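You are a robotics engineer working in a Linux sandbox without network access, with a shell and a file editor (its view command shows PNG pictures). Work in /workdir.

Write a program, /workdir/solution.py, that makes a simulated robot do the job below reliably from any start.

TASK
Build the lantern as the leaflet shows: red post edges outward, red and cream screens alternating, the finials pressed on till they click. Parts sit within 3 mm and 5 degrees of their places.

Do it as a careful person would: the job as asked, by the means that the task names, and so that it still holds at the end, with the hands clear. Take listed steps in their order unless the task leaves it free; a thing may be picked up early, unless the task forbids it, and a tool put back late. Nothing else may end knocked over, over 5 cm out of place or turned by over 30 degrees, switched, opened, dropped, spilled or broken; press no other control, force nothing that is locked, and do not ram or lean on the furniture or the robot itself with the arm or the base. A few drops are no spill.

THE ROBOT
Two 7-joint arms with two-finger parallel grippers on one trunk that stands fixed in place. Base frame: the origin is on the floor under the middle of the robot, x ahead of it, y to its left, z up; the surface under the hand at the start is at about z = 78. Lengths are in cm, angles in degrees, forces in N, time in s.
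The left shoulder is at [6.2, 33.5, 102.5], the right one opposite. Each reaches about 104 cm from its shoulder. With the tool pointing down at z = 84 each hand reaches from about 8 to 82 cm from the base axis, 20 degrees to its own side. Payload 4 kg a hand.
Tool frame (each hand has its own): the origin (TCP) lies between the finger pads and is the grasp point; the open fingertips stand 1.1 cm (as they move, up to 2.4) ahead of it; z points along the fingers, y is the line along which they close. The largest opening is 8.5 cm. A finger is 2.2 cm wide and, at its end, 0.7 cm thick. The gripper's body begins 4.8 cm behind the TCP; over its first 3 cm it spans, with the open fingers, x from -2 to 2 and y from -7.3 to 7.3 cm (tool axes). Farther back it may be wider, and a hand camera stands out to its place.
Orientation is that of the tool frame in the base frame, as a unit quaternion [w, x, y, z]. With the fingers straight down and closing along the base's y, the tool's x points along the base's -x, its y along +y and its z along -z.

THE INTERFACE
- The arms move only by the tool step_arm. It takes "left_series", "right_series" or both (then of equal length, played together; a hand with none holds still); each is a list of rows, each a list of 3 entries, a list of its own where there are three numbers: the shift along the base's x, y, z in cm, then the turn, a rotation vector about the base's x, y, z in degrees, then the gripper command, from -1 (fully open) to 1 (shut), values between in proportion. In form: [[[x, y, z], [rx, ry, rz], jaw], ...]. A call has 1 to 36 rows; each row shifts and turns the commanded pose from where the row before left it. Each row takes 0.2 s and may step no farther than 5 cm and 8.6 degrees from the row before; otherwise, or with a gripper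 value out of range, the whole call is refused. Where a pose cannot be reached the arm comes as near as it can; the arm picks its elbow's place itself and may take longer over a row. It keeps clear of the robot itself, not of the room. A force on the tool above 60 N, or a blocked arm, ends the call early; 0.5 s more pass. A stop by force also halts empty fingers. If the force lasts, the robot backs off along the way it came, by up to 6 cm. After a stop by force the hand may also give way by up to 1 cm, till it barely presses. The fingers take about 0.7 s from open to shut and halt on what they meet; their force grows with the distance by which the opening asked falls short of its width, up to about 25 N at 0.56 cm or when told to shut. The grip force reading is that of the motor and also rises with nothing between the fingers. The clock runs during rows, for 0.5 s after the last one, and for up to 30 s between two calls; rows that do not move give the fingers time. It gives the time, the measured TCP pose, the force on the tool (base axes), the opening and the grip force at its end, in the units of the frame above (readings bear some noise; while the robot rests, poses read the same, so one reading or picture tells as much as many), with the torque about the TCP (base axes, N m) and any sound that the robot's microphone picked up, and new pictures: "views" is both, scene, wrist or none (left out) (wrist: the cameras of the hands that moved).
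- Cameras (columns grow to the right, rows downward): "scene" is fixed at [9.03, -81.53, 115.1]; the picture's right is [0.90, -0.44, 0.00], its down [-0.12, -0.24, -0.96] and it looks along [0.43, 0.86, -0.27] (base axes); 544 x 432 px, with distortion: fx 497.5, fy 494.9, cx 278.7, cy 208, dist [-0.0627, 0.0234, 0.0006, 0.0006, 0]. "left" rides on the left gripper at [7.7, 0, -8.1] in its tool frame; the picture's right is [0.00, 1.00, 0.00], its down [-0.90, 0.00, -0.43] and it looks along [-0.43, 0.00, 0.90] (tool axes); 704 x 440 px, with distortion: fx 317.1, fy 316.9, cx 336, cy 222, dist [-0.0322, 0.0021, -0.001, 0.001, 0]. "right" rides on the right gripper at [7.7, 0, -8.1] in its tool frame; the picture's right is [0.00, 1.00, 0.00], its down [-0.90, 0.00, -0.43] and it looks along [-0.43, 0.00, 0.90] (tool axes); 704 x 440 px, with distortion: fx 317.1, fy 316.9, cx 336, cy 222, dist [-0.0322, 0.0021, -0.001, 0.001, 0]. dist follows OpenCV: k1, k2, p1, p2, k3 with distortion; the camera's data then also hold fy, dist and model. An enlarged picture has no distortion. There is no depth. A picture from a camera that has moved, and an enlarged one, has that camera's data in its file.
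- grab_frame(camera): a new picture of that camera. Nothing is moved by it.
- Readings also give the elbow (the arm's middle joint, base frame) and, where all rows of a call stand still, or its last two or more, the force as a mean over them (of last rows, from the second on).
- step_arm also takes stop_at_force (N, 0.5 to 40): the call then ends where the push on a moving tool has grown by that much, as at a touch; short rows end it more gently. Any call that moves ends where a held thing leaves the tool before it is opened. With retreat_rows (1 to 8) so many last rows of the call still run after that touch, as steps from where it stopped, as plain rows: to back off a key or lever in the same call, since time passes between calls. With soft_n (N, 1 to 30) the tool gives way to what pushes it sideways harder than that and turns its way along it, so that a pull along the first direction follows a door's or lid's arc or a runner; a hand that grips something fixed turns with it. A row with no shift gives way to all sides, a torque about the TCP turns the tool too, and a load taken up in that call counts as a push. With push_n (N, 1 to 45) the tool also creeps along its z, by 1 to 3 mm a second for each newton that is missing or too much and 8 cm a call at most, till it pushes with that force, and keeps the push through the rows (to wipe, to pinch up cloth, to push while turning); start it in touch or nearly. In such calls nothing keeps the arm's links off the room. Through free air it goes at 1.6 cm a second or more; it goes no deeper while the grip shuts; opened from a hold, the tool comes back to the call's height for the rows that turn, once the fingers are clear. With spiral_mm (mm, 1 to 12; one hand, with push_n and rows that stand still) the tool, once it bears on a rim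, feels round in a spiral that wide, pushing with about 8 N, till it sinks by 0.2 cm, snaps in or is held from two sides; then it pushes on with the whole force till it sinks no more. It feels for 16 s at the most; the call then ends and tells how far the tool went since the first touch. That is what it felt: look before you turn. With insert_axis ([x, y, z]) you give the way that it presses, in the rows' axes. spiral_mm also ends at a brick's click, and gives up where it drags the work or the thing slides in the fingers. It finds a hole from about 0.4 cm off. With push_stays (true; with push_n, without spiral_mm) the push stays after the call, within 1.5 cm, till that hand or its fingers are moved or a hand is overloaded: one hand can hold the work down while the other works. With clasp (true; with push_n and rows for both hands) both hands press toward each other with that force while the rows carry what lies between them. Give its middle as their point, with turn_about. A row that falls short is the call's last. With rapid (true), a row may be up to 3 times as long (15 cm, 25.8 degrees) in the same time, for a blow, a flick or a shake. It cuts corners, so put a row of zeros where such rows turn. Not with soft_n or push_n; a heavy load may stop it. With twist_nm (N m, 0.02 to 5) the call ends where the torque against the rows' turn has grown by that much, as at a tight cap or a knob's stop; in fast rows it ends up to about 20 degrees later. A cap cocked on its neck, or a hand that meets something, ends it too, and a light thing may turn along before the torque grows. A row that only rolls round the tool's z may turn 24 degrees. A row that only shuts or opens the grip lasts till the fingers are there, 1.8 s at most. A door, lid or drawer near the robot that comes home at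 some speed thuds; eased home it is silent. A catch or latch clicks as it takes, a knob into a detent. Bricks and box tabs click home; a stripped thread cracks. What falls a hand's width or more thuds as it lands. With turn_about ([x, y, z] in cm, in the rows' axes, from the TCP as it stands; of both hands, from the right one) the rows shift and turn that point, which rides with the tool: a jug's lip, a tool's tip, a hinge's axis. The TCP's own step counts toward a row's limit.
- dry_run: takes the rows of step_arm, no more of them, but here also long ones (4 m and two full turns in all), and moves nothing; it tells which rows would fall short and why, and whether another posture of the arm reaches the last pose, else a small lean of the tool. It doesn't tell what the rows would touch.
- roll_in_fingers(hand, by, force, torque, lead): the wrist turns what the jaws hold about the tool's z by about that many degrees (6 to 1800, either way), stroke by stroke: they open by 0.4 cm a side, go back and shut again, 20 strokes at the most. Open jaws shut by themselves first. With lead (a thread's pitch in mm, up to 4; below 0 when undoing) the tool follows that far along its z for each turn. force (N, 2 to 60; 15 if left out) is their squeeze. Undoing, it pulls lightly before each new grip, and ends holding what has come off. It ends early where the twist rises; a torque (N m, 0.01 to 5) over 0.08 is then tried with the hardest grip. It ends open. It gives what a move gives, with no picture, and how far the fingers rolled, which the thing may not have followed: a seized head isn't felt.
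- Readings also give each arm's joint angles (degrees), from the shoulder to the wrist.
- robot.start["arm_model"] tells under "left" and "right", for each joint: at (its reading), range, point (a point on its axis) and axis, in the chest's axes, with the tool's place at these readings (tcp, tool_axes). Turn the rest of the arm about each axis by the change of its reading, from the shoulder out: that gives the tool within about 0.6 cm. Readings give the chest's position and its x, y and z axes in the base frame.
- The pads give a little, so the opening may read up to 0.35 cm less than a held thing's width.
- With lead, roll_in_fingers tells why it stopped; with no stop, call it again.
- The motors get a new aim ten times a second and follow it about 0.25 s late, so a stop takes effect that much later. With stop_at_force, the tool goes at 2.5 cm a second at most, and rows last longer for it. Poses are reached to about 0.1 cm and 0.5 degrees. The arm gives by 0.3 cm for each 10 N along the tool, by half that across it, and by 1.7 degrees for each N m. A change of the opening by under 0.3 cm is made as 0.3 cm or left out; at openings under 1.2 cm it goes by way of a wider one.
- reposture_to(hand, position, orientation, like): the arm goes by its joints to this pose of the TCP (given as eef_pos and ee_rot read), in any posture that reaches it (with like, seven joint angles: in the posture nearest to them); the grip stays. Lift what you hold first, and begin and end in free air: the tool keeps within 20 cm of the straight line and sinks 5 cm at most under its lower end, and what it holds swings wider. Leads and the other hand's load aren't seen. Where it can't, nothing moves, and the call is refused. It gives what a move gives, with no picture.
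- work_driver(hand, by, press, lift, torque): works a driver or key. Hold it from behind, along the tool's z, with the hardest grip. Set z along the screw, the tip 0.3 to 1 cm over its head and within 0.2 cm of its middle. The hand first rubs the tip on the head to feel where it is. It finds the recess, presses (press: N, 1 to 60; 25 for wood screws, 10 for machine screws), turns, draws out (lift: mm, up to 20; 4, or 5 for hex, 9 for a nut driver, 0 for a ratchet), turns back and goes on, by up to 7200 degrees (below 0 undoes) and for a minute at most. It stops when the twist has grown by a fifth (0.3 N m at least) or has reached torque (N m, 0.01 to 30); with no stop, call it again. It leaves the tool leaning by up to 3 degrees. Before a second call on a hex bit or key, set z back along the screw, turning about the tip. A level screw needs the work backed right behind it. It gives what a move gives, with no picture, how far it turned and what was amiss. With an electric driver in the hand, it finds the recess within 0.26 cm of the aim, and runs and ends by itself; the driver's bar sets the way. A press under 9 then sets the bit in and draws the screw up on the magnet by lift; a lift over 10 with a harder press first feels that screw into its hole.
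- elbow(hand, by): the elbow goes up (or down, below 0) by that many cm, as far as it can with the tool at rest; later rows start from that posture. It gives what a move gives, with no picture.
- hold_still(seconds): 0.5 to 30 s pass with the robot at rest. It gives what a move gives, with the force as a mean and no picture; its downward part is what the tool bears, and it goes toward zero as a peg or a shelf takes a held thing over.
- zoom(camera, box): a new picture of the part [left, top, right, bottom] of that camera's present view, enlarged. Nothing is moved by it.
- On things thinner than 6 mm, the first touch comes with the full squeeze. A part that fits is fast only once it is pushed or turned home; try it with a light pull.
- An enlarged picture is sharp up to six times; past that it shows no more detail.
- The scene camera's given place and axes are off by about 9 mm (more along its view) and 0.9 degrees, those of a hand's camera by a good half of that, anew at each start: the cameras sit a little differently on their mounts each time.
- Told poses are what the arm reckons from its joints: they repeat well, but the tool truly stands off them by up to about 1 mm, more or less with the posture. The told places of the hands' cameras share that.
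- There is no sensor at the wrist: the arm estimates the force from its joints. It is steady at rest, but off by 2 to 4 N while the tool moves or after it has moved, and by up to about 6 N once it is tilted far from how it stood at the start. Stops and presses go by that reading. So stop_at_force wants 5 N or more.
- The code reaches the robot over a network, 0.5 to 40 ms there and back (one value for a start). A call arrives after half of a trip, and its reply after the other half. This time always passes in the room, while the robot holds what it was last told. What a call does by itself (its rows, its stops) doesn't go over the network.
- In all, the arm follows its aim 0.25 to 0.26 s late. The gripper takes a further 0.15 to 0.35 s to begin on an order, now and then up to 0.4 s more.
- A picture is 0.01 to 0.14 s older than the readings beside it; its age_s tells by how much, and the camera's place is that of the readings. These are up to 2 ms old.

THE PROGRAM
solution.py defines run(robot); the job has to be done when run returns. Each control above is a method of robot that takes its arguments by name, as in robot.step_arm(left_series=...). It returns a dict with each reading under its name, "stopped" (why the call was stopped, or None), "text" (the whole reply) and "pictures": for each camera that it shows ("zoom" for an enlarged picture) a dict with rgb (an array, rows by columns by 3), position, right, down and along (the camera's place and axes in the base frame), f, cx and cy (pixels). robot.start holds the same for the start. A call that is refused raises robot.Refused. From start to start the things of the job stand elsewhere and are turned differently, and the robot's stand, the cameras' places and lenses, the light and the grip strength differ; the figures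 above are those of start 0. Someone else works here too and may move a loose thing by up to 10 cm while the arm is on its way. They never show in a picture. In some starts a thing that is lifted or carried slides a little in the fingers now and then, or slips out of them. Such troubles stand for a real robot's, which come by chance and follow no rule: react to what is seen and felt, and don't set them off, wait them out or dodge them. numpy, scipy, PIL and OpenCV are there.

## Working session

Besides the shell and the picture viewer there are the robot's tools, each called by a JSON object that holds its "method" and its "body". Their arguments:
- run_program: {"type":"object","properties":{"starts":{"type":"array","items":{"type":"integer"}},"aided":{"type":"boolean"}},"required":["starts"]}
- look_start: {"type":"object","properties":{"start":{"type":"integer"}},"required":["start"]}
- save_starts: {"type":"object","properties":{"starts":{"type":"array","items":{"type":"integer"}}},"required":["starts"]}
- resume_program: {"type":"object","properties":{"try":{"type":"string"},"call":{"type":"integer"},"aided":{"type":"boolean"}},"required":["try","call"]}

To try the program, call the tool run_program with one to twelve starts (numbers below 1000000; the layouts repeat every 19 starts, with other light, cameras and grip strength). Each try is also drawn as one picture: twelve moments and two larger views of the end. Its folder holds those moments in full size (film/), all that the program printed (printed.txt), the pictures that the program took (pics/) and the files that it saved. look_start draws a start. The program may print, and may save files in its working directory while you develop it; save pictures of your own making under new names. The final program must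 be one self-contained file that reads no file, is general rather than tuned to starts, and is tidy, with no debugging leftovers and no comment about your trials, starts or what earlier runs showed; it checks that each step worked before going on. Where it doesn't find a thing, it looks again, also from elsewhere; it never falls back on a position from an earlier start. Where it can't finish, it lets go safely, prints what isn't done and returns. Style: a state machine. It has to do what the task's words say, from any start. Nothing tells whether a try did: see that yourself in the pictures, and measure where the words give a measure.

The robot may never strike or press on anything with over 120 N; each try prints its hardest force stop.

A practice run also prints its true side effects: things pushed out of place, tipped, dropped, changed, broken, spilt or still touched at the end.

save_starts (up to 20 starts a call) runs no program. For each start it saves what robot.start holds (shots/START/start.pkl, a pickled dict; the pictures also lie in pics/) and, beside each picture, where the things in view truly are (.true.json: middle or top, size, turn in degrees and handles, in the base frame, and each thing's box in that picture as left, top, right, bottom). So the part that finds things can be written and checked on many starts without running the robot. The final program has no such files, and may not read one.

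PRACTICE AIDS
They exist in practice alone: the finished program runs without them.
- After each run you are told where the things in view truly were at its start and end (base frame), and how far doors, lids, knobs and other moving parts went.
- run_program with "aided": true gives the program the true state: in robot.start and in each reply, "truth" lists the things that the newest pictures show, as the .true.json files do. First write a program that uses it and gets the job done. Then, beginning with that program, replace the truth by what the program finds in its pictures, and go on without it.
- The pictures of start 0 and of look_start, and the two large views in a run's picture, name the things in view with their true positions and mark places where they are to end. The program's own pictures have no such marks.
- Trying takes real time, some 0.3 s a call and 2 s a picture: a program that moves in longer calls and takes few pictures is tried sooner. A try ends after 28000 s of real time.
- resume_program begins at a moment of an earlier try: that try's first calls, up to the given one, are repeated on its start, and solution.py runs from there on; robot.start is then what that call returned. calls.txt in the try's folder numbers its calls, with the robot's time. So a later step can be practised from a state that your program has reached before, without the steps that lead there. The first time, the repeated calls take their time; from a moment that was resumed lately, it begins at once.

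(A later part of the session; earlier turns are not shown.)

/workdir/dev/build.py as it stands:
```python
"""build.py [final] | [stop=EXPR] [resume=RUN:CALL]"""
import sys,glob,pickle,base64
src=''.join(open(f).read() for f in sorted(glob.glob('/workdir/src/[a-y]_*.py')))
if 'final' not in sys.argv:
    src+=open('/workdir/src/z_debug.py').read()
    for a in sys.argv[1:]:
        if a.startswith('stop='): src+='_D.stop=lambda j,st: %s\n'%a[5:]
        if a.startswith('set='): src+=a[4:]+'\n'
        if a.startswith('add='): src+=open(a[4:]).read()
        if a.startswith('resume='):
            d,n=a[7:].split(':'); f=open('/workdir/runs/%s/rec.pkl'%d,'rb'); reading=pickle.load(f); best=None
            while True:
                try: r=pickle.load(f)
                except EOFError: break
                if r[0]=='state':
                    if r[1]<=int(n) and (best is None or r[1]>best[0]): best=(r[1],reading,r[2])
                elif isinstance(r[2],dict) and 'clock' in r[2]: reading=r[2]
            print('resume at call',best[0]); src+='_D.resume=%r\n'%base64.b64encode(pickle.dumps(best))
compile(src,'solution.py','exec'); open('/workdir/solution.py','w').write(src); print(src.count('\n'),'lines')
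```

{"method": "run_program", "body": {"starts": [108,109,110,111,112,113,114,115,116,117,118,119]}}

```text
start 108: the program ran to its end; ended at 1024 s after 616 calls; force stops 0; side effects: none; picture: runs/034_start108/film.png
truly, at the start (base frame, cm): lantern base middle [55.6, -6.6, 79.3], turned -89.0 degrees; battery candle middle [43.7, 15.9, 82.8], turned 137.0 degrees; top ring middle [49.3, -34.5, 80.5], turned -87.0 degrees; lantern post middle [58.0, 27.1, 86.7], turned -90.0 degrees; lantern screen middle [62.1, -39.0, 84.7], turned -87.0 degrees; lantern post middle [58.0, 20.1, 86.7], turned -90.0 degrees; lantern screen middle [61.6, -28.6, 84.7], turned -87.0 degrees; lantern post middle [58.0, 13.1, 86.7], turned -90.0 degrees; lantern screen middle [66.1, -28.4, 84.7], turned -87.0 degrees; lantern post middle [65.0, 27.1, 86.7], turned -90.0 degrees; lantern screen middle [66.6, -38.8, 84.7], turned -87.0 degrees; lantern post middle [65.0, 20.1, 86.7], turned -90.0 degrees; lantern screen middle [71.1, -38.6, 84.7], turned -87.0 degrees; lantern post middle [65.0, 13.1, 86.7], turned -90.0 degrees; lantern screen middle [70.5, -28.2, 84.7], turned -87.0 degrees; brass finial middle [41.6, 29.2, 79.7], turned 55.0 degrees
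truly, at the end (base frame, cm): lantern base middle [50.6, -4.0, 79.3], turned -86.0 degrees; battery candle middle [50.7, -4.0, 83.2], turned 7.0 degrees; top ring middle [50.6, -4.0, 93.2], turned -86.0 degrees; lantern post middle [51.2, -11.9, 87.1], turned -85.0 degrees; lantern screen middle [57.6, -3.4, 86.6], turned -86.0 degrees; lantern post middle [57.1, 0.4, 87.0], turned 34.0 degrees; lantern screen middle [53.6, 2.2, 86.6], turned -26.0 degrees; lantern post middle [50.0, 3.8, 87.1], turned 94.0 degrees; lantern screen middle [46.8, 1.7, 86.6], turned -146.0 degrees; lantern post middle [44.2, -8.5, 87.0], turned -147.0 degrees; lantern screen middle [54.6, -9.7, 86.6], turned -146.0 degrees; lantern post middle [57.7, -7.4, 87.0], turned -26.0 degrees; lantern screen middle [47.6, -10.3, 86.6], turned -26.0 degrees; lantern post middle [43.5, -0.6, 87.0], turned 154.0 degrees; lantern screen middle [43.8, -4.5, 86.6], turned -85.0 degrees; brass finial middle [44.0, -8.5, 95.0], turned 80.0 degrees
the lantern is built

start 109: the program ran to its end; ended at 1060 s after 629 calls; force stops 0; side effects: none; picture: runs/034_start109/film.png
truly, at the start (base frame, cm): lantern base middle [48.5, -2.0, 79.3], turned -82.0 degrees; battery candle middle [34.1, 14.8, 82.8], turned -128.0 degrees; top ring middle [39.4, -27.0, 80.5], turned -91.0 degrees; lantern post middle [48.0, 32.1, 86.7], turned -90.0 degrees; lantern screen middle [51.8, -32.4, 84.7], turned -91.0 degrees; lantern post middle [48.0, 25.1, 86.7], turned -90.0 degrees; lantern screen middle [52.0, -22.0, 84.7], turned -91.0 degrees; lantern post middle [48.0, 18.1, 86.7], turned -90.0 degrees; lantern screen middle [56.5, -22.1, 84.7], turned -91.0 degrees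; lantern post middle [55.0, 32.1, 86.7], turned -90.0 degrees; lantern screen middle [56.3, -32.5, 84.7], turned -91.0 degrees; lantern post middle [55.0, 25.1, 86.7], turned -90.0 degrees; lantern screen middle [60.8, -32.6, 84.7], turned -91.0 degrees; lantern post middle [55.0, 18.1, 86.7], turned -90.0 degrees; lantern screen middle [61.0, -22.2, 84.7], turned -91.0 degrees; brass finial middle [34.0, 33.5, 80.0], turned -90.0 degrees
truly, at the end (base frame, cm): lantern base middle [48.5, -2.0, 79.3], turned -82.0 degrees; battery candle middle [48.4, -1.9, 83.2], turned -119.0 degrees; top ring middle [48.5, -2.0, 93.2], turned -82.0 degrees; lantern post middle [49.6, -9.7, 87.0], turned -83.0 degrees; lantern screen middle [44.3, 3.6, 86.6], turned -142.0 degrees; lantern post middle [55.8, -4.9, 87.0], turned -22.0 degrees; lantern screen middle [41.6, -2.9, 86.6], turned -82.0 degrees; lantern post middle [42.3, -6.8, 87.1], turned -142.0 degrees; lantern screen middle [45.9, -8.4, 86.6], turned -22.0 degrees; lantern post middle [47.4, 5.8, 87.0], turned 98.0 degrees; lantern screen middle [51.1, 4.5, 86.6], turned -22.0 degrees; lantern post middle [54.7, 2.9, 87.0], turned 38.0 degrees; lantern screen middle [55.4, -0.9, 86.6], turned -82.0 degrees; lantern post middle [41.2, 1.0, 87.0], turned 158.0 degrees; lantern screen middle [52.8, -7.4, 86.6], turned -142.0 degrees; brass finial middle [56.0, -4.9, 95.0], turned -100.0 degrees
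take: the finial is not where it was
the lantern is built

start 110: the program ran to its end; ended at 960 s after 583 calls; force stops 0; side effects: none; picture: runs/034_start110/film.png
truly, at the start (base frame, cm): lantern base middle [53.2, -1.9, 79.3], turned 168.0 degrees; battery candle middle [36.4, 15.3, 82.8], turned 11.0 degrees; top ring middle [39.8, -27.2, 80.5], turned -95.0 degrees; lantern post middle [48.0, 32.1, 86.7], turned -90.0 degrees; lantern screen middle [51.8, -33.5, 84.7], turned -95.0 degrees; lantern post middle [48.0, 25.1, 86.7], turned -90.0 degrees; lantern screen middle [52.8, -23.1, 84.7], turned -95.0 degrees; lantern post middle [48.0, 18.1, 86.7], turned -90.0 degrees; lantern screen middle [57.2, -23.5, 84.7], turned -95.0 degrees; lantern post middle [55.0, 32.1, 86.7], turned -90.0 degrees; lantern screen middle [56.3, -33.9, 84.7], turned -95.0 degrees; lantern post middle [55.0, 25.1, 86.7], turned -90.0 degrees; lantern screen middle [60.8, -34.3, 84.7], turned -95.0 degrees; lantern post middle [55.0, 18.1, 86.7], turned -90.0 degrees; lantern screen middle [61.7, -23.9, 84.7], turned -95.0 degrees; brass finial middle [34.0, 33.5, 80.0], turned -90.0 degrees
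truly, at the end (base frame, cm): lantern base middle [51.3, -2.5, 79.3], turned 169.0 degrees; battery candle middle [51.3, -2.4, 83.2], turned -74.0 degrees; top ring middle [51.3, -2.6, 93.2], turned -71.0 degrees; lantern post middle [46.1, -8.5, 87.0], turned -131.0 degrees; lantern screen middle [46.0, 2.1, 86.6], turned -131.0 degrees; lantern post middle [53.9, -10.0, 87.1], turned -71.0 degrees; lantern screen middle [56.6, -7.1, 86.6], turned -131.0 degrees; lantern post middle [56.4, 3.4, 87.0], turned 49.0 degrees; lantern screen middle [50.0, -9.4, 86.6], turned 170.0 degrees; lantern post middle [48.7, 4.9, 87.1], turned 109.0 degrees; lantern screen middle [52.6, 4.3, 86.6], turned -11.0 degrees; lantern post middle [59.0, -4.0, 87.0], turned -11.0 degrees; lantern screen middle [57.9, -0.2, 86.6], turned -71.0 degrees; lantern post middle [43.6, -1.0, 87.0], turned 169.0 degrees; lantern screen middle [44.7, -4.7, 86.6], turned -71.0 degrees; brass finial middle [56.5, 3.5, 95.0], turned -71.0 degrees
take: the finial is not where it was
the lantern is built

start 111: the program ran to its end; ended at 999 s after 615 calls; force stops 0; side effects: none; picture: runs/034_start111/film.png
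truly, at the start (base frame, cm): lantern base middle [48.1, -2.1, 79.3], turned -179.0 degrees; battery candle middle [32.1, 18.7, 82.8], turned 37.0 degrees; top ring middle [38.8, -30.0, 80.5], turned -89.0 degrees; lantern post middle [48.0, 32.1, 86.7], turned -90.0 degrees; lantern screen middle [51.4, -34.8, 84.7], turned -89.0 degrees; lantern post middle [48.0, 25.1, 86.7], turned -90.0 degrees; lantern screen middle [51.2, -24.4, 84.7], turned -89.0 degrees; lantern post middle [48.0, 18.1, 86.7], turned -90.0 degrees; lantern screen middle [55.7, -24.3, 84.7], turned -89.0 degrees; lantern post middle [55.0, 32.1, 86.7], turned -90.0 degrees; lantern screen middle [55.9, -34.7, 84.7], turned -89.0 degrees; lantern post middle [55.0, 25.1, 86.7], turned -90.0 degrees; lantern screen middle [60.4, -34.6, 84.7], turned -89.0 degrees; lantern post middle [55.0, 18.1, 86.7], turned -90.0 degrees; lantern screen middle [60.2, -24.2, 84.7], turned -89.0 degrees; brass finial middle [32.2, 28.5, 79.7], turned 87.0 degrees
truly, at the end (base frame, cm): lantern base middle [48.1, -2.1, 79.3], turned -179.0 degrees; battery candle middle [48.1, -2.1, 83.2], turned 57.0 degrees; top ring middle [48.2, -2.1, 93.2], turned -59.0 degrees; lantern post middle [44.3, -9.0, 87.0], turned -119.0 degrees; lantern post middle [56.0, -1.9, 87.1], turned 1.0 degrees; lantern screen middle [48.0, 4.9, 86.6], turned -179.0 degrees; lantern post middle [52.0, 4.8, 87.0], turned 61.0 degrees; lantern screen middle [48.2, -9.1, 86.6], turned -179.0 degrees; lantern post middle [44.1, 4.7, 87.0], turned 121.0 degrees; lantern screen middle [42.3, -5.7, 86.6], turned -59.0 degrees; lantern post middle [52.1, -8.8, 87.0], turned -59.0 degrees; lantern screen middle [54.1, 1.5, 86.6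], turned -59.0 degrees; lantern post middle [40.3, -2.2, 87.1], turned -179.0 degrees; lantern screen middle [54.2, -5.4, 86.6], turned -119.0 degrees; brass finial middle [44.0, 4.8, 95.0], turned -133.0 degrees; brass finial middle [40.2, -2.2, 95.0], turned -104.0 degrees
relay: the part slipped out of the fingers
relay: the part slipped out of the fingers
the lantern is built

start 112: the program ran to its end; ended at 961 s after 570 calls; force stops 0; side effects: none; picture: runs/034_start112/film.png
truly, at the start (base frame, cm): lantern base middle [46.8, -6.9, 79.3], turned 93.0 degrees; battery candle middle [37.7, 3.0, 80.0], turned -178.0 degrees; top ring middle [38.9, -32.8, 80.5], turned -89.0 degrees; lantern post middle [48.0, 27.1, 86.7], turned -90.0 degrees; lantern screen middle [51.5, -37.7, 84.7], turned -89.0 degrees; lantern post middle [48.0, 20.1, 86.7], turned -90.0 degrees; lantern screen middle [51.3, -27.3, 84.7], turned -89.0 degrees; lantern post middle [48.0, 13.1, 86.7], turned -90.0 degrees; lantern screen middle [55.8, -27.3, 84.7], turned -89.0 degrees; lantern post middle [55.0, 27.1, 86.7], turned -90.0 degrees; lantern screen middle [56.0, -37.7, 84.7], turned -89.0 degrees; lantern post middle [55.0, 20.1, 86.7], turned -90.0 degrees; lantern screen middle [60.5, -37.6, 84.7], turned -89.0 degrees; lantern post middle [55.0, 13.1, 86.7], turned -90.0 degrees; lantern screen middle [60.3, -27.2, 84.7], turned -89.0 degrees; brass finial middle [36.0, 30.0, 79.7], turned -69.0 degrees
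truly, at the end (base frame, cm): lantern base middle [46.8, -6.9, 79.3], turned 93.0 degrees; battery candle middle [46.8, -6.9, 83.2], turned -168.0 degrees; top ring middle [46.8, -6.9, 93.2], turned -87.0 degrees; lantern post middle [46.3, 1.0, 87.0], turned 93.0 degrees; lantern screen middle [43.6, -13.1, 86.6], turned -27.0 degrees; lantern post middle [53.8, -10.4, 87.0], turned -26.0 degrees; lantern screen middle [49.9, -0.6, 86.6], turned -27.0 degrees; lantern post middle [53.3, -2.5, 87.0], turned 34.0 degrees; lantern screen middle [43.0, -1.1, 86.6], turned -146.0 degrees; lantern post middle [47.2, -14.7, 87.1], turned -87.0 degrees; lantern screen middle [50.5, -12.7, 86.6], turned -147.0 degrees; lantern post middle [40.2, -11.2, 87.0], turned -147.0 degrees; lantern post middle [39.7, -3.3, 87.1], turned 153.0 degrees; lantern screen middle [39.8, -7.2, 86.6], turned -87.0 degrees; brass finial middle [40.1, -11.3, 95.0], turned 155.0 degrees; brass finial middle [53.9, -10.4, 95.0], turned -161.0 degrees
the lantern is built

start 113: the program ran to its end; ended at 933 s after 573 calls; force stops 0; side effects: none; picture: runs/034_start113/film.png
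truly, at the start (base frame, cm): lantern base middle [39.5, -1.2, 79.3], turned 108.0 degrees; battery candle middle [38.0, 18.1, 82.8], turned -79.0 degrees; top ring middle [38.9, -28.1, 80.5], turned -87.0 degrees; lantern post middle [48.1, 31.6, 86.7], turned -89.0 degrees; lantern screen middle [51.6, -32.7, 84.7], turned -87.0 degrees; lantern post middle [48.2, 24.6, 86.7], turned -89.0 degrees; lantern screen middle [51.1, -22.3, 84.7], turned -87.0 degrees; lantern post middle [48.3, 17.6, 86.7], turned -89.0 degrees; lantern screen middle [55.6, -22.1, 84.7], turned -87.0 degrees; lantern post middle [55.1, 31.7, 86.7], turned -89.0 degrees; lantern screen middle [56.1, -32.5, 84.7], turned -87.0 degrees; lantern post middle [55.2, 24.7, 86.7], turned -89.0 degrees; lantern screen middle [60.6, -32.2, 84.7], turned -87.0 degrees; lantern post middle [55.3, 17.7, 86.7], turned -89.0 degrees; lantern screen middle [60.1, -21.8, 84.7], turned -87.0 degrees; brass finial middle [32.5, 27.4, 79.7], turned -44.0 degrees
truly, at the end (base frame, cm): lantern base middle [39.5, -1.2, 79.3], turned 108.0 degrees; battery candle middle [39.4, -1.2, 83.2], turned -77.0 degrees; top ring middle [39.5, -1.2, 93.2], turned -72.0 degrees; lantern post middle [37.1, 6.3, 87.1], turned 108.0 degrees; lantern screen middle [34.4, 3.5, 86.6], turned -132.0 degrees; lantern post middle [31.9, 0.5, 87.0], turned 168.0 degrees; lantern screen middle [41.0, 5.6, 86.6], turned -12.0 degrees; lantern post middle [34.2, -7.0, 87.0], turned -132.0 degrees; lantern screen middle [38.1, -8.0, 86.6], turned -12.0 degrees; lantern post middle [42.0, -8.7, 87.1], turned -72.0 degrees; lantern screen middle [32.9, -3.3, 86.6], turned -72.0 degrees; lantern post middle [47.2, -2.8,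 87.0], turned -12.0 degrees; lantern screen middle [46.2, 1.0, 86.6], turned -72.0 degrees; lantern post middle [44.8, 4.7, 87.0], turned 48.0 degrees; lantern screen middle [44.7, -5.8, 86.6], turned -132.0 degrees; brass finial middle [31.7, 0.5, 95.0], turned 33.0 degrees
the lantern is built

start 114: the program ran to its end; ended at 948 s after 578 calls; force stops 0; side effects: none; picture: runs/034_start114/film.png
truly, at the start (base frame, cm): lantern base middle [44.6, -2.9, 79.3], turned 13.0 degrees; battery candle middle [39.5, 8.4, 80.0], turned -16.0 degrees; top ring middle [40.1, -27.8, 80.5], turned -95.0 degrees; lantern post middle [48.0, 32.1, 86.7], turned -90.0 degrees; lantern screen middle [52.1, -34.0, 84.7], turned -95.0 degrees; lantern post middle [48.0, 25.1, 86.7], turned -90.0 degrees; lantern screen middle [52.9, -23.6, 84.7], turned -95.0 degrees; lantern post middle [48.0, 18.1, 86.7], turned -90.0 degrees; lantern screen middle [57.4, -24.0, 84.7], turned -95.0 degrees; lantern post middle [55.0, 32.1, 86.7], turned -90.0 degrees; lantern screen middle [56.6, -34.3, 84.7], turned -95.0 degrees; lantern post middle [55.0, 25.1, 86.7], turned -90.0 degrees; lantern screen middle [61.1, -34.7, 84.7], turned -95.0 degrees; lantern post middle [55.0, 18.1, 86.7], turned -90.0 degrees; lantern screen middle [61.9, -24.3, 84.7], turned -95.0 degrees; brass finial middle [32.2, 19.0, 79.7], turned -72.0 degrees
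truly, at the end (base frame, cm): lantern base middle [44.6, -2.9, 79.3], turned 13.0 degrees; battery candle middle [44.7, -2.8, 83.2], turned 76.0 degrees; top ring middle [44.6, -2.9, 93.2], turned -107.0 degrees; lantern post middle [37.0, -4.7, 87.0], turned -167.0 degrees; lantern screen middle [46.3, -9.6, 86.6], turned -167.0 degrees; lantern post middle [50.0, -8.6, 87.0], turned -46.0 degrees; lantern screen middle [43.0, 3.9, 86.6], turned -167.0 degrees; lantern post middle [46.9, 4.6, 87.0], turned 73.0 degrees; lantern screen middle [38.0, -0.9, 86.6], turned -107.0 degrees; lantern post middle [42.4, -10.5, 87.1], turned -106.0 degrees; lantern screen middle [51.3, -4.8, 86.6], turned -107.0 degrees; lantern post middle [52.3, -1.1, 87.1], turned 13.0 degrees; lantern screen middle [49.7, 1.9, 86.6], turned -47.0 degrees; lantern post middle [39.2, 2.8, 87.1], turned 133.0 degrees; lantern screen middle [39.6, -7.7, 86.6], turned -46.0 degrees; brass finial middle [50.1, -8.7, 95.0], turned 57.0 degrees
take: the fingers did not get the finial
take: the finial is not where it was
the lantern is built

start 115: the program ran to its end; ended at 923 s after 559 calls; force stops 0; side effects: none; picture: runs/034_start115/film.png
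truly, at the start (base frame, cm): lantern base middle [52.5, -8.2, 79.3], turned 178.0 degrees; battery candle middle [37.8, 14.6, 82.8], turned -31.0 degrees; top ring middle [45.1, -33.3, 80.5], turned -93.0 degrees; lantern post middle [56.3, 28.2, 86.7], turned -100.0 degrees; lantern screen middle [57.3, -39.2, 84.7], turned -93.0 degrees; lantern post middle [55.1, 21.3, 86.7], turned -100.0 degrees; lantern screen middle [57.9, -28.9, 84.7], turned -93.0 degrees; lantern post middle [53.9, 14.4, 86.7], turned -100.0 degrees; lantern screen middle [62.4, -29.1, 84.7], turned -93.0 degrees; lantern post middle [63.2, 27.1, 86.7], turned -100.0 degrees; lantern screen middle [61.8, -39.5, 84.7], turned -93.0 degrees; lantern post middle [62.0, 20.2, 86.7], turned -100.0 degrees; lantern screen middle [66.3, -39.8, 84.7], turned -93.0 degrees; lantern post middle [60.8, 13.3, 86.7], turned -100.0 degrees; lantern screen middle [66.9, -29.4, 84.7], turned -93.0 degrees; brass finial middle [51.3, 27.0, 79.7], turned -92.0 degrees
truly, at the end (base frame, cm): lantern base middle [50.0, -5.2, 79.3], turned 178.0 degrees; battery candle middle [50.1, -5.1, 83.2], turned -123.0 degrees; top ring middle [50.0, -5.2, 93.2], turned -122.0 degrees; lantern post middle [57.9, -5.5, 87.0], turned -2.0 degrees; lantern screen middle [44.2, -1.4, 86.6], turned -122.0 degrees; lantern post middle [45.8, -11.8, 87.0], turned -123.0 degrees; lantern screen middle [50.3, 1.8, 86.6], turned 178.0 degrees; lantern post middle [54.2, 1.5, 87.0], turned 58.0 degrees; lantern screen middle [49.8, -12.1, 86.6], turned 178.0 degrees; lantern post middle [46.4, 1.8, 87.0], turned 117.0 degrees; lantern screen middle [55.9, -8.8, 86.6], turned -122.0 degrees; lantern post middle [53.7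, -12.1, 87.0], turned -62.0 degrees; lantern screen middle [56.2, -1.9, 86.6], turned -62.0 degrees; lantern post middle [42.2, -4.9, 87.0], turned 178.0 degrees; lantern screen middle [43.8, -8.4, 86.6], turned -62.0 degrees; brass finial middle [54.3, 1.6, 95.0], turned -121.0 degrees
the lantern is built

start 116: the program ran to its end; ended at 890 s after 560 calls; force stops 0; side effects: none; picture: runs/034_start116/film.png
truly, at the start (base frame, cm): lantern base middle [41.6, -2.2, 79.3], turned 87.0 degrees; battery candle middle [42.4, 17.0, 82.8], turned -156.0 degrees; top ring middle [39.3, -26.0, 80.5], turned -92.0 degrees; lantern post middle [48.0, 32.1, 86.7], turned -90.0 degrees; lantern screen middle [51.7, -31.5, 84.7], turned -92.0 degrees; lantern post middle [48.0, 25.1, 86.7], turned -90.0 degrees; lantern screen middle [52.0, -21.1, 84.7], turned -92.0 degrees; lantern post middle [48.0, 18.1, 86.7], turned -90.0 degrees; lantern screen middle [56.5, -21.2, 84.7], turned -92.0 degrees; lantern post middle [55.0, 32.1, 86.7], turned -90.0 degrees; lantern screen middle [56.2, -31.6, 84.7], turned -92.0 degrees; lantern post middle [55.0, 25.1, 86.7], turned -90.0 degrees; lantern screen middle [60.7, -31.7, 84.7], turned -92.0 degrees; lantern post middle [55.0, 18.1, 86.7], turned -90.0 degrees; lantern screen middle [61.0, -21.3, 84.7], turned -92.0 degrees; brass finial middle [34.0, 33.5, 80.0], turned -90.0 degrees
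truly, at the end (base frame, cm): lantern base middle [41.6, -2.2, 79.3], turned 87.0 degrees; battery candle middle [41.6, -2.4, 83.2], turned -159.0 degrees; top ring middle [41.6, -2.2, 93.2], turned -93.0 degrees; lantern post middle [48.7, 1.3, 87.0], turned 27.0 degrees; lantern screen middle [45.4, 3.6, 86.6], turned -33.0 degrees; lantern post middle [48.2, -6.5, 87.0], turned -33.0 degrees; lantern screen middle [38.6, 4.0, 86.6], turned -153.0 degrees; lantern post middle [42.1, 5.6, 87.0], turned 87.0 degrees; lantern screen middle [34.7, -1.8, 86.6], turned -93.0 degrees; lantern post middle [34.6, -5.8, 87.0], turned -154.0 degrees; lantern screen middle [48.6, -2.6, 86.6], turned -93.0 degrees; lantern post middle [41.2, -10.1, 87.0], turned -94.0 degrees; lantern screen middle [44.8, -8.5, 86.6], turned -153.0 degrees; lantern post middle [35.1, 2.1, 87.0], turned 147.0 degrees; lantern screen middle [37.8, -8.0, 86.6], turned -33.0 degrees; brass finial middle [34.5, -5.9, 95.0], turned -93.0 degrees
take: the part slipped out of the fingers
the lantern is built

start 117: the program ran to its end; ended at 969 s after 593 calls; force stops 0; side effects: none; picture: runs/034_start117/film.png
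truly, at the start (base frame, cm): lantern base middle [51.7, -0.9, 79.3], turned -95.0 degrees; battery candle middle [41.9, 21.9, 82.8], turned 146.0 degrees; top ring middle [40.1, -29.2, 80.5], turned -88.0 degrees; lantern post middle [48.0, 32.1, 86.7], turned -90.0 degrees; lantern screen middle [52.8, -33.9, 84.7], turned -88.0 degrees; lantern post middle [48.0, 25.1, 86.7], turned -90.0 degrees; lantern screen middle [52.4, -23.5, 84.7], turned -88.0 degrees; lantern post middle [48.0, 18.1, 86.7], turned -90.0 degrees; lantern screen middle [56.9, -23.3, 84.7], turned -88.0 degrees; lantern post middle [55.0, 32.1, 86.7], turned -90.0 degrees; lantern screen middle [57.3, -33.7, 84.7], turned -88.0 degrees; lantern post middle [55.0, 25.1, 86.7], turned -90.0 degrees; lantern screen middle [61.8, -33.6, 84.7], turned -88.0 degrees; lantern post middle [55.0, 18.1, 86.7], turned -90.0 degrees; lantern screen middle [61.4, -23.2, 84.7], turned -88.0 degrees; brass finial middle [33.8, 31.6, 79.7], turned -128.0 degrees
truly, at the end (base frame, cm): lantern base middle [50.4, -1.5, 79.3], turned -95.0 degrees; battery candle middle [50.5, -1.5, 83.2], turned -129.0 degrees; top ring middle [50.4, -1.6, 93.2], turned -95.0 degrees; lantern post middle [43.9, 2.9, 87.0], turned 145.0 degrees; lantern screen middle [53.4, -7.8, 86.6], turned -155.0 degrees; lantern post middle [56.9, -6.0, 87.0], turned -35.0 degrees; lantern screen middle [46.4, -7.2, 86.6], turned -34.0 degrees; lantern post middle [43.2, -4.9, 87.0], turned -155.0 degrees; lantern screen middle [43.5, -1.0, 86.6], turned -95.0 degrees; lantern post middle [57.5, 1.8, 87.0], turned 26.0 degrees; lantern screen middle [57.3, -2.1, 86.6], turned -95.0 degrees; lantern post middle [49.7, -9.4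, 87.0], turned -96.0 degrees; lantern screen middle [54.3, 4.1, 86.6], turned -35.0 degrees; lantern post middle [51.0, 6.3, 87.0], turned 85.0 degrees; lantern screen middle [47.4, 4.6, 86.6], turned -154.0 degrees; brass finial middle [57.6, 1.9, 95.0], turned 116.0 degrees
take: the fingers did not get the finial
take: the finial is not where it was
the lantern is built

start 118: the program ran to its end; ended at 993 s after 607 calls; force stops 0; side effects: none; picture: runs/034_start118/film.png
truly, at the start (base frame, cm): lantern base middle [47.3, -2.3, 79.3], turned 7.0 degrees; battery candle middle [41.2, 8.5, 80.6], turned 175.0 degrees; top ring middle [40.2, -25.5, 80.5], turned -94.0 degrees; lantern post middle [48.0, 32.1, 86.7], turned -90.0 degrees; lantern screen middle [52.3, -31.4, 84.7], turned -94.0 degrees; lantern post middle [48.0, 25.1, 86.7], turned -90.0 degrees; lantern screen middle [53.0, -21.1, 84.7], turned -94.0 degrees; lantern post middle [48.0, 18.1, 86.7], turned -90.0 degrees; lantern screen middle [57.5, -21.3, 84.7], turned -94.0 degrees; lantern post middle [55.0, 32.1, 86.7], turned -90.0 degrees; lantern screen middle [56.8, -31.7, 84.7], turned -94.0 degrees; lantern post middle [55.0, 25.1, 86.7], turned -90.0 degrees; lantern screen middle [61.3, -32.0, 84.7], turned -94.0 degrees; lantern post middle [55.0, 18.1, 86.7], turned -90.0 degrees; lantern screen middle [62.0, -21.6, 84.7], turned -94.0 degrees; brass finial middle [34.4, 35.7, 79.7], turned 109.0 degrees
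truly, at the end (base frame, cm): lantern base middle [47.3, -2.3, 79.3], turned 7.0 degrees; battery candle middle [47.2, -2.3, 83.2], turned 98.0 degrees; top ring middle [47.3, -2.2, 93.2], turned -113.0 degrees; lantern post middle [44.2, -9.5, 87.0], turned -113.0 degrees; lantern screen middle [40.9, 0.5, 86.6], turned -113.0 degrees; lantern post middle [55.1, -1.3, 87.0], turned 7.0 degrees; lantern screen middle [53.7, -4.9, 86.6], turned -113.0 degrees; lantern post middle [50.4, 5.0, 87.0], turned 67.0 degrees; lantern screen middle [48.2, -9.2, 86.6], turned -173.0 degrees; lantern post middle [39.5, -3.2, 87.0], turned -172.0 degrees; lantern screen middle [46.4, 4.6, 86.6], turned -173.0 degrees; lantern post middle [52.0, -8.5, 87.0], turned -53.0 degrees; lantern screen middle [52.8, 2.0, 86.6], turned -53.0 degrees; lantern post middle [42.5, 4.0, 87.0], turned 127.0 degrees; lantern screen middle [41.8, -6.4, 86.6], turned -53.0 degrees; brass finial middle [44.1, -9.6, 95.0], turned -172.0 degrees
take: the finial is not where it was
take: the part slipped out of the fingers
the lantern is built

start 119: the program ran to its end; ended at 935 s after 581 calls; force stops 0; side effects: none; picture: runs/034_start119/film.png
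truly, at the start (base frame, cm): lantern base middle [44.8, -2.2, 79.3], turned -83.0 degrees; battery candle middle [35.7, 17.4, 82.8], turned 38.0 degrees; top ring middle [39.7, -28.1, 80.5], turned -85.0 degrees; lantern post middle [48.0, 32.2, 86.7], turned -90.0 degrees; lantern screen middle [52.6, -32.2, 84.7], turned -85.0 degrees; lantern post middle [48.0, 25.2, 86.7], turned -90.0 degrees; lantern screen middle [51.7, -21.8, 84.7], turned -85.0 degrees; lantern post middle [48.0, 18.2, 86.7], turned -90.0 degrees; lantern screen middle [56.2, -21.4, 84.7], turned -85.0 degrees; lantern post middle [55.0, 32.2, 86.7], turned -90.0 degrees; lantern screen middle [57.1, -31.8, 84.7], turned -85.0 degrees; lantern post middle [55.0, 25.2, 86.7], turned -90.0 degrees; lantern screen middle [61.6, -31.4, 84.7], turned -85.0 degrees; lantern post middle [55.0, 18.2, 86.7], turned -90.0 degrees; lantern screen middle [60.6, -21.0, 84.7], turned -85.0 degrees; brass finial middle [43.3, 35.4, 79.7], turned -49.0 degrees
truly, at the end (base frame, cm): lantern base middle [44.8, -2.2, 79.3], turned -83.0 degrees; battery candle middle [44.7, -2.2, 83.2], turned 45.0 degrees; top ring middle [44.8, -2.2, 93.2], turned -84.0 degrees; lantern post middle [51.2, 2.5, 87.0], turned 37.0 degrees; lantern screen middle [40.7, 3.4, 86.6], turned -143.0 degrees; lantern post middle [38.5, -6.8, 87.0], turned -143.0 degrees; lantern screen middle [47.6, 4.3, 86.6], turned -23.0 degrees; lantern post middle [44.0, 5.7, 87.1], turned 97.0 degrees; lantern screen middle [42.1, -8.5, 86.6], turned -23.0 degrees; lantern post middle [45.8, -10.0, 87.1], turned -84.0 degrees; lantern screen middle [38.0, -2.9, 86.6], turned -83.0 degrees; lantern post middle [52.1, -5.3, 87.0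], turned -23.0 degrees; lantern screen middle [51.8, -1.3, 86.6], turned -83.0 degrees; lantern post middle [37.6, 1.0, 87.0], turned 157.0 degrees; lantern screen middle [49.0, -7.7, 86.6], turned -143.0 degrees; brass finial middle [37.5, 1.0, 95.0], turned -158.0 degrees
the lantern is built
```

```bash
cd /workdir; cat dev/ends.py; rm -f /tmp/a.png; python3 dev/ends.py 034 108,50.6,-4.0 109,48.5,-2.0 110,51.3,-2.5 111,48.1,-2.1 112,46.8,-6.9 113,39.5,-1.2; cp /tmp/a.png /tmp/e1.png; rm -f /tmp/a.png; python3 dev/ends.py 034 114,44.6,-2.9 115,50.0,-5.2 116,41.6,-2.2 117,50.4,-1.5 118,47.3,-2.3 119,44.8,-2.2; cp /tmp/a.png /tmp/e2.png; cat runs/034_start108/calls.txt | tail -3 | cut -c1-200; ls runs/034_start108
```

```text
"""ends.py PREFIX S1 S2 ... : the last three left-hand pictures of each run, cut round the lantern -> /tmp/a.png"""
import sys,glob,json,os,numpy as np,cv2
pre=sys.argv[1]; rows=[]
for a in sys.argv[2:]:
    s,x,y=a.split(','); c=np.array([float(x),float(y),89.5])
    d='/workdir/runs/%s_start%s/pics/'%(pre,s)
    fs=sorted(glob.glob(d+'*_left.png'),key=lambda f:int(os.path.basename(f).split('_')[0]))[-3:]
    row=[]
    for f in fs:
        j=json.load(open(f[:-3]+'json')); im=cv2.imread(f); v=c-j['position']; z=v@j['along']
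        u,w=j['cx']+j['f']*(v@j['right'])/z,j['cy']+j['f']*(v@j['down'])/z; r=j['f']*14/z; k=150/r
        out=cv2.warpAffine(im,np.float32([[k,0,150-k*u],[0,k,150-k*w]]),(300,300),flags=cv2.INTER_CUBIC)
        g=np.percentile(out,99); out=np.uint8(255*np.clip(out/g,0,1)**0.75)
        row.append(out)
    cv2.putText(row[0],s,(4,22),0,0.8,(0,255,0),2)
    rows.append(np.hstack(row))
if len(rows)%2: rows.append(0*rows[0])
cv2.imwrite('/tmp/a.png',np.vstack([np.hstack(rows[i:i+2]) for i in range(0,len(rows),2)]))
614 1022.1 s step_arm
615 1022.1 s dry_run
616 1024.2 s step_arm
calls.txt
film
film.png
pics
printed.txt
solution.py
```

View /tmp/e1.png

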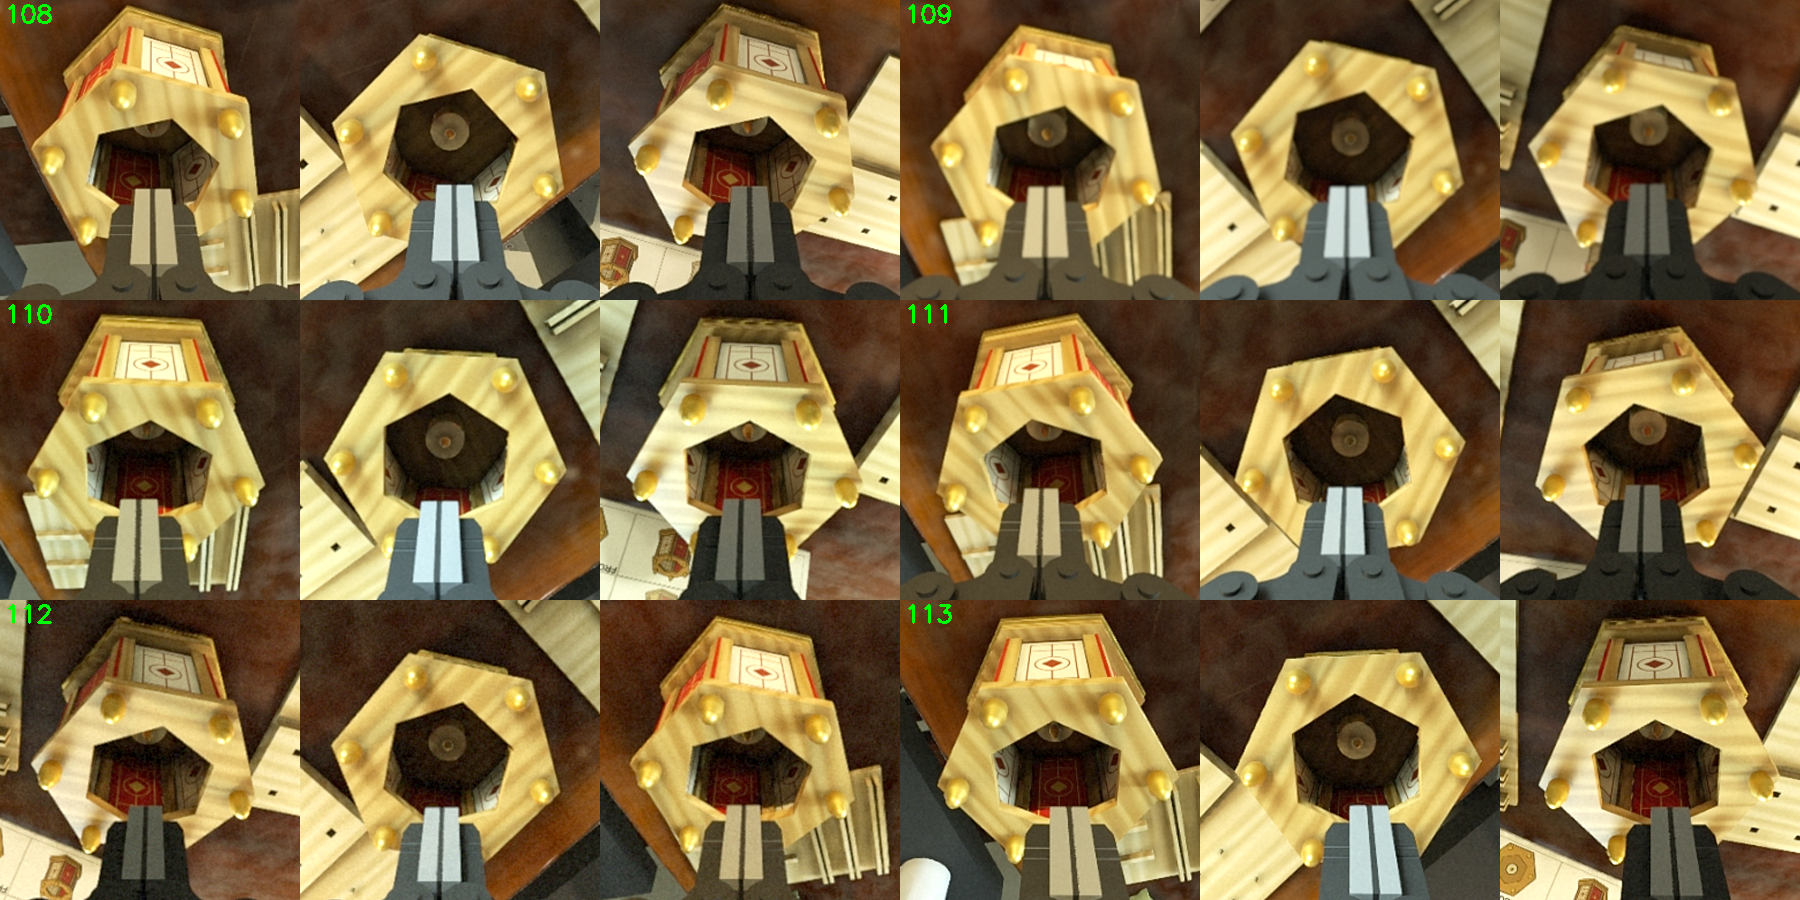

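View /tmp/e2.png

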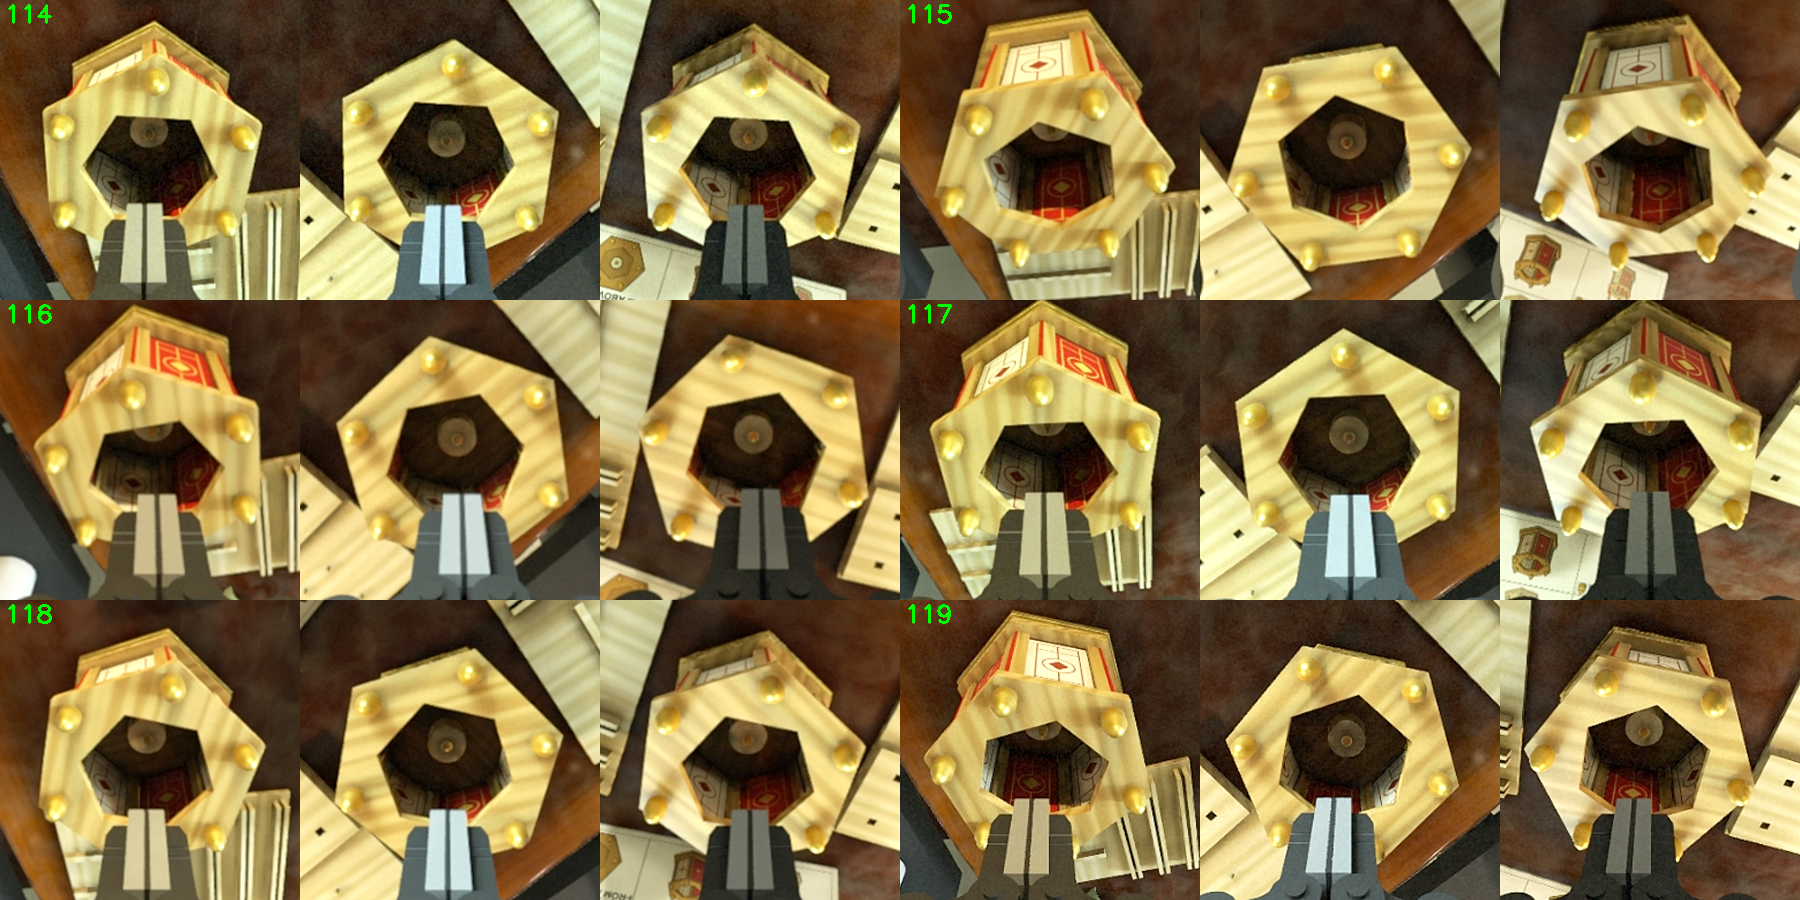

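```bash
cd /workdir; python3 dev/build.py "set=_D.drop={'post':[2,3]}" "set=_D.rows=(3,8)" "stop=j.seat is not None and j.seat.kind is SCREENS"
```

```text
3015 lines
```

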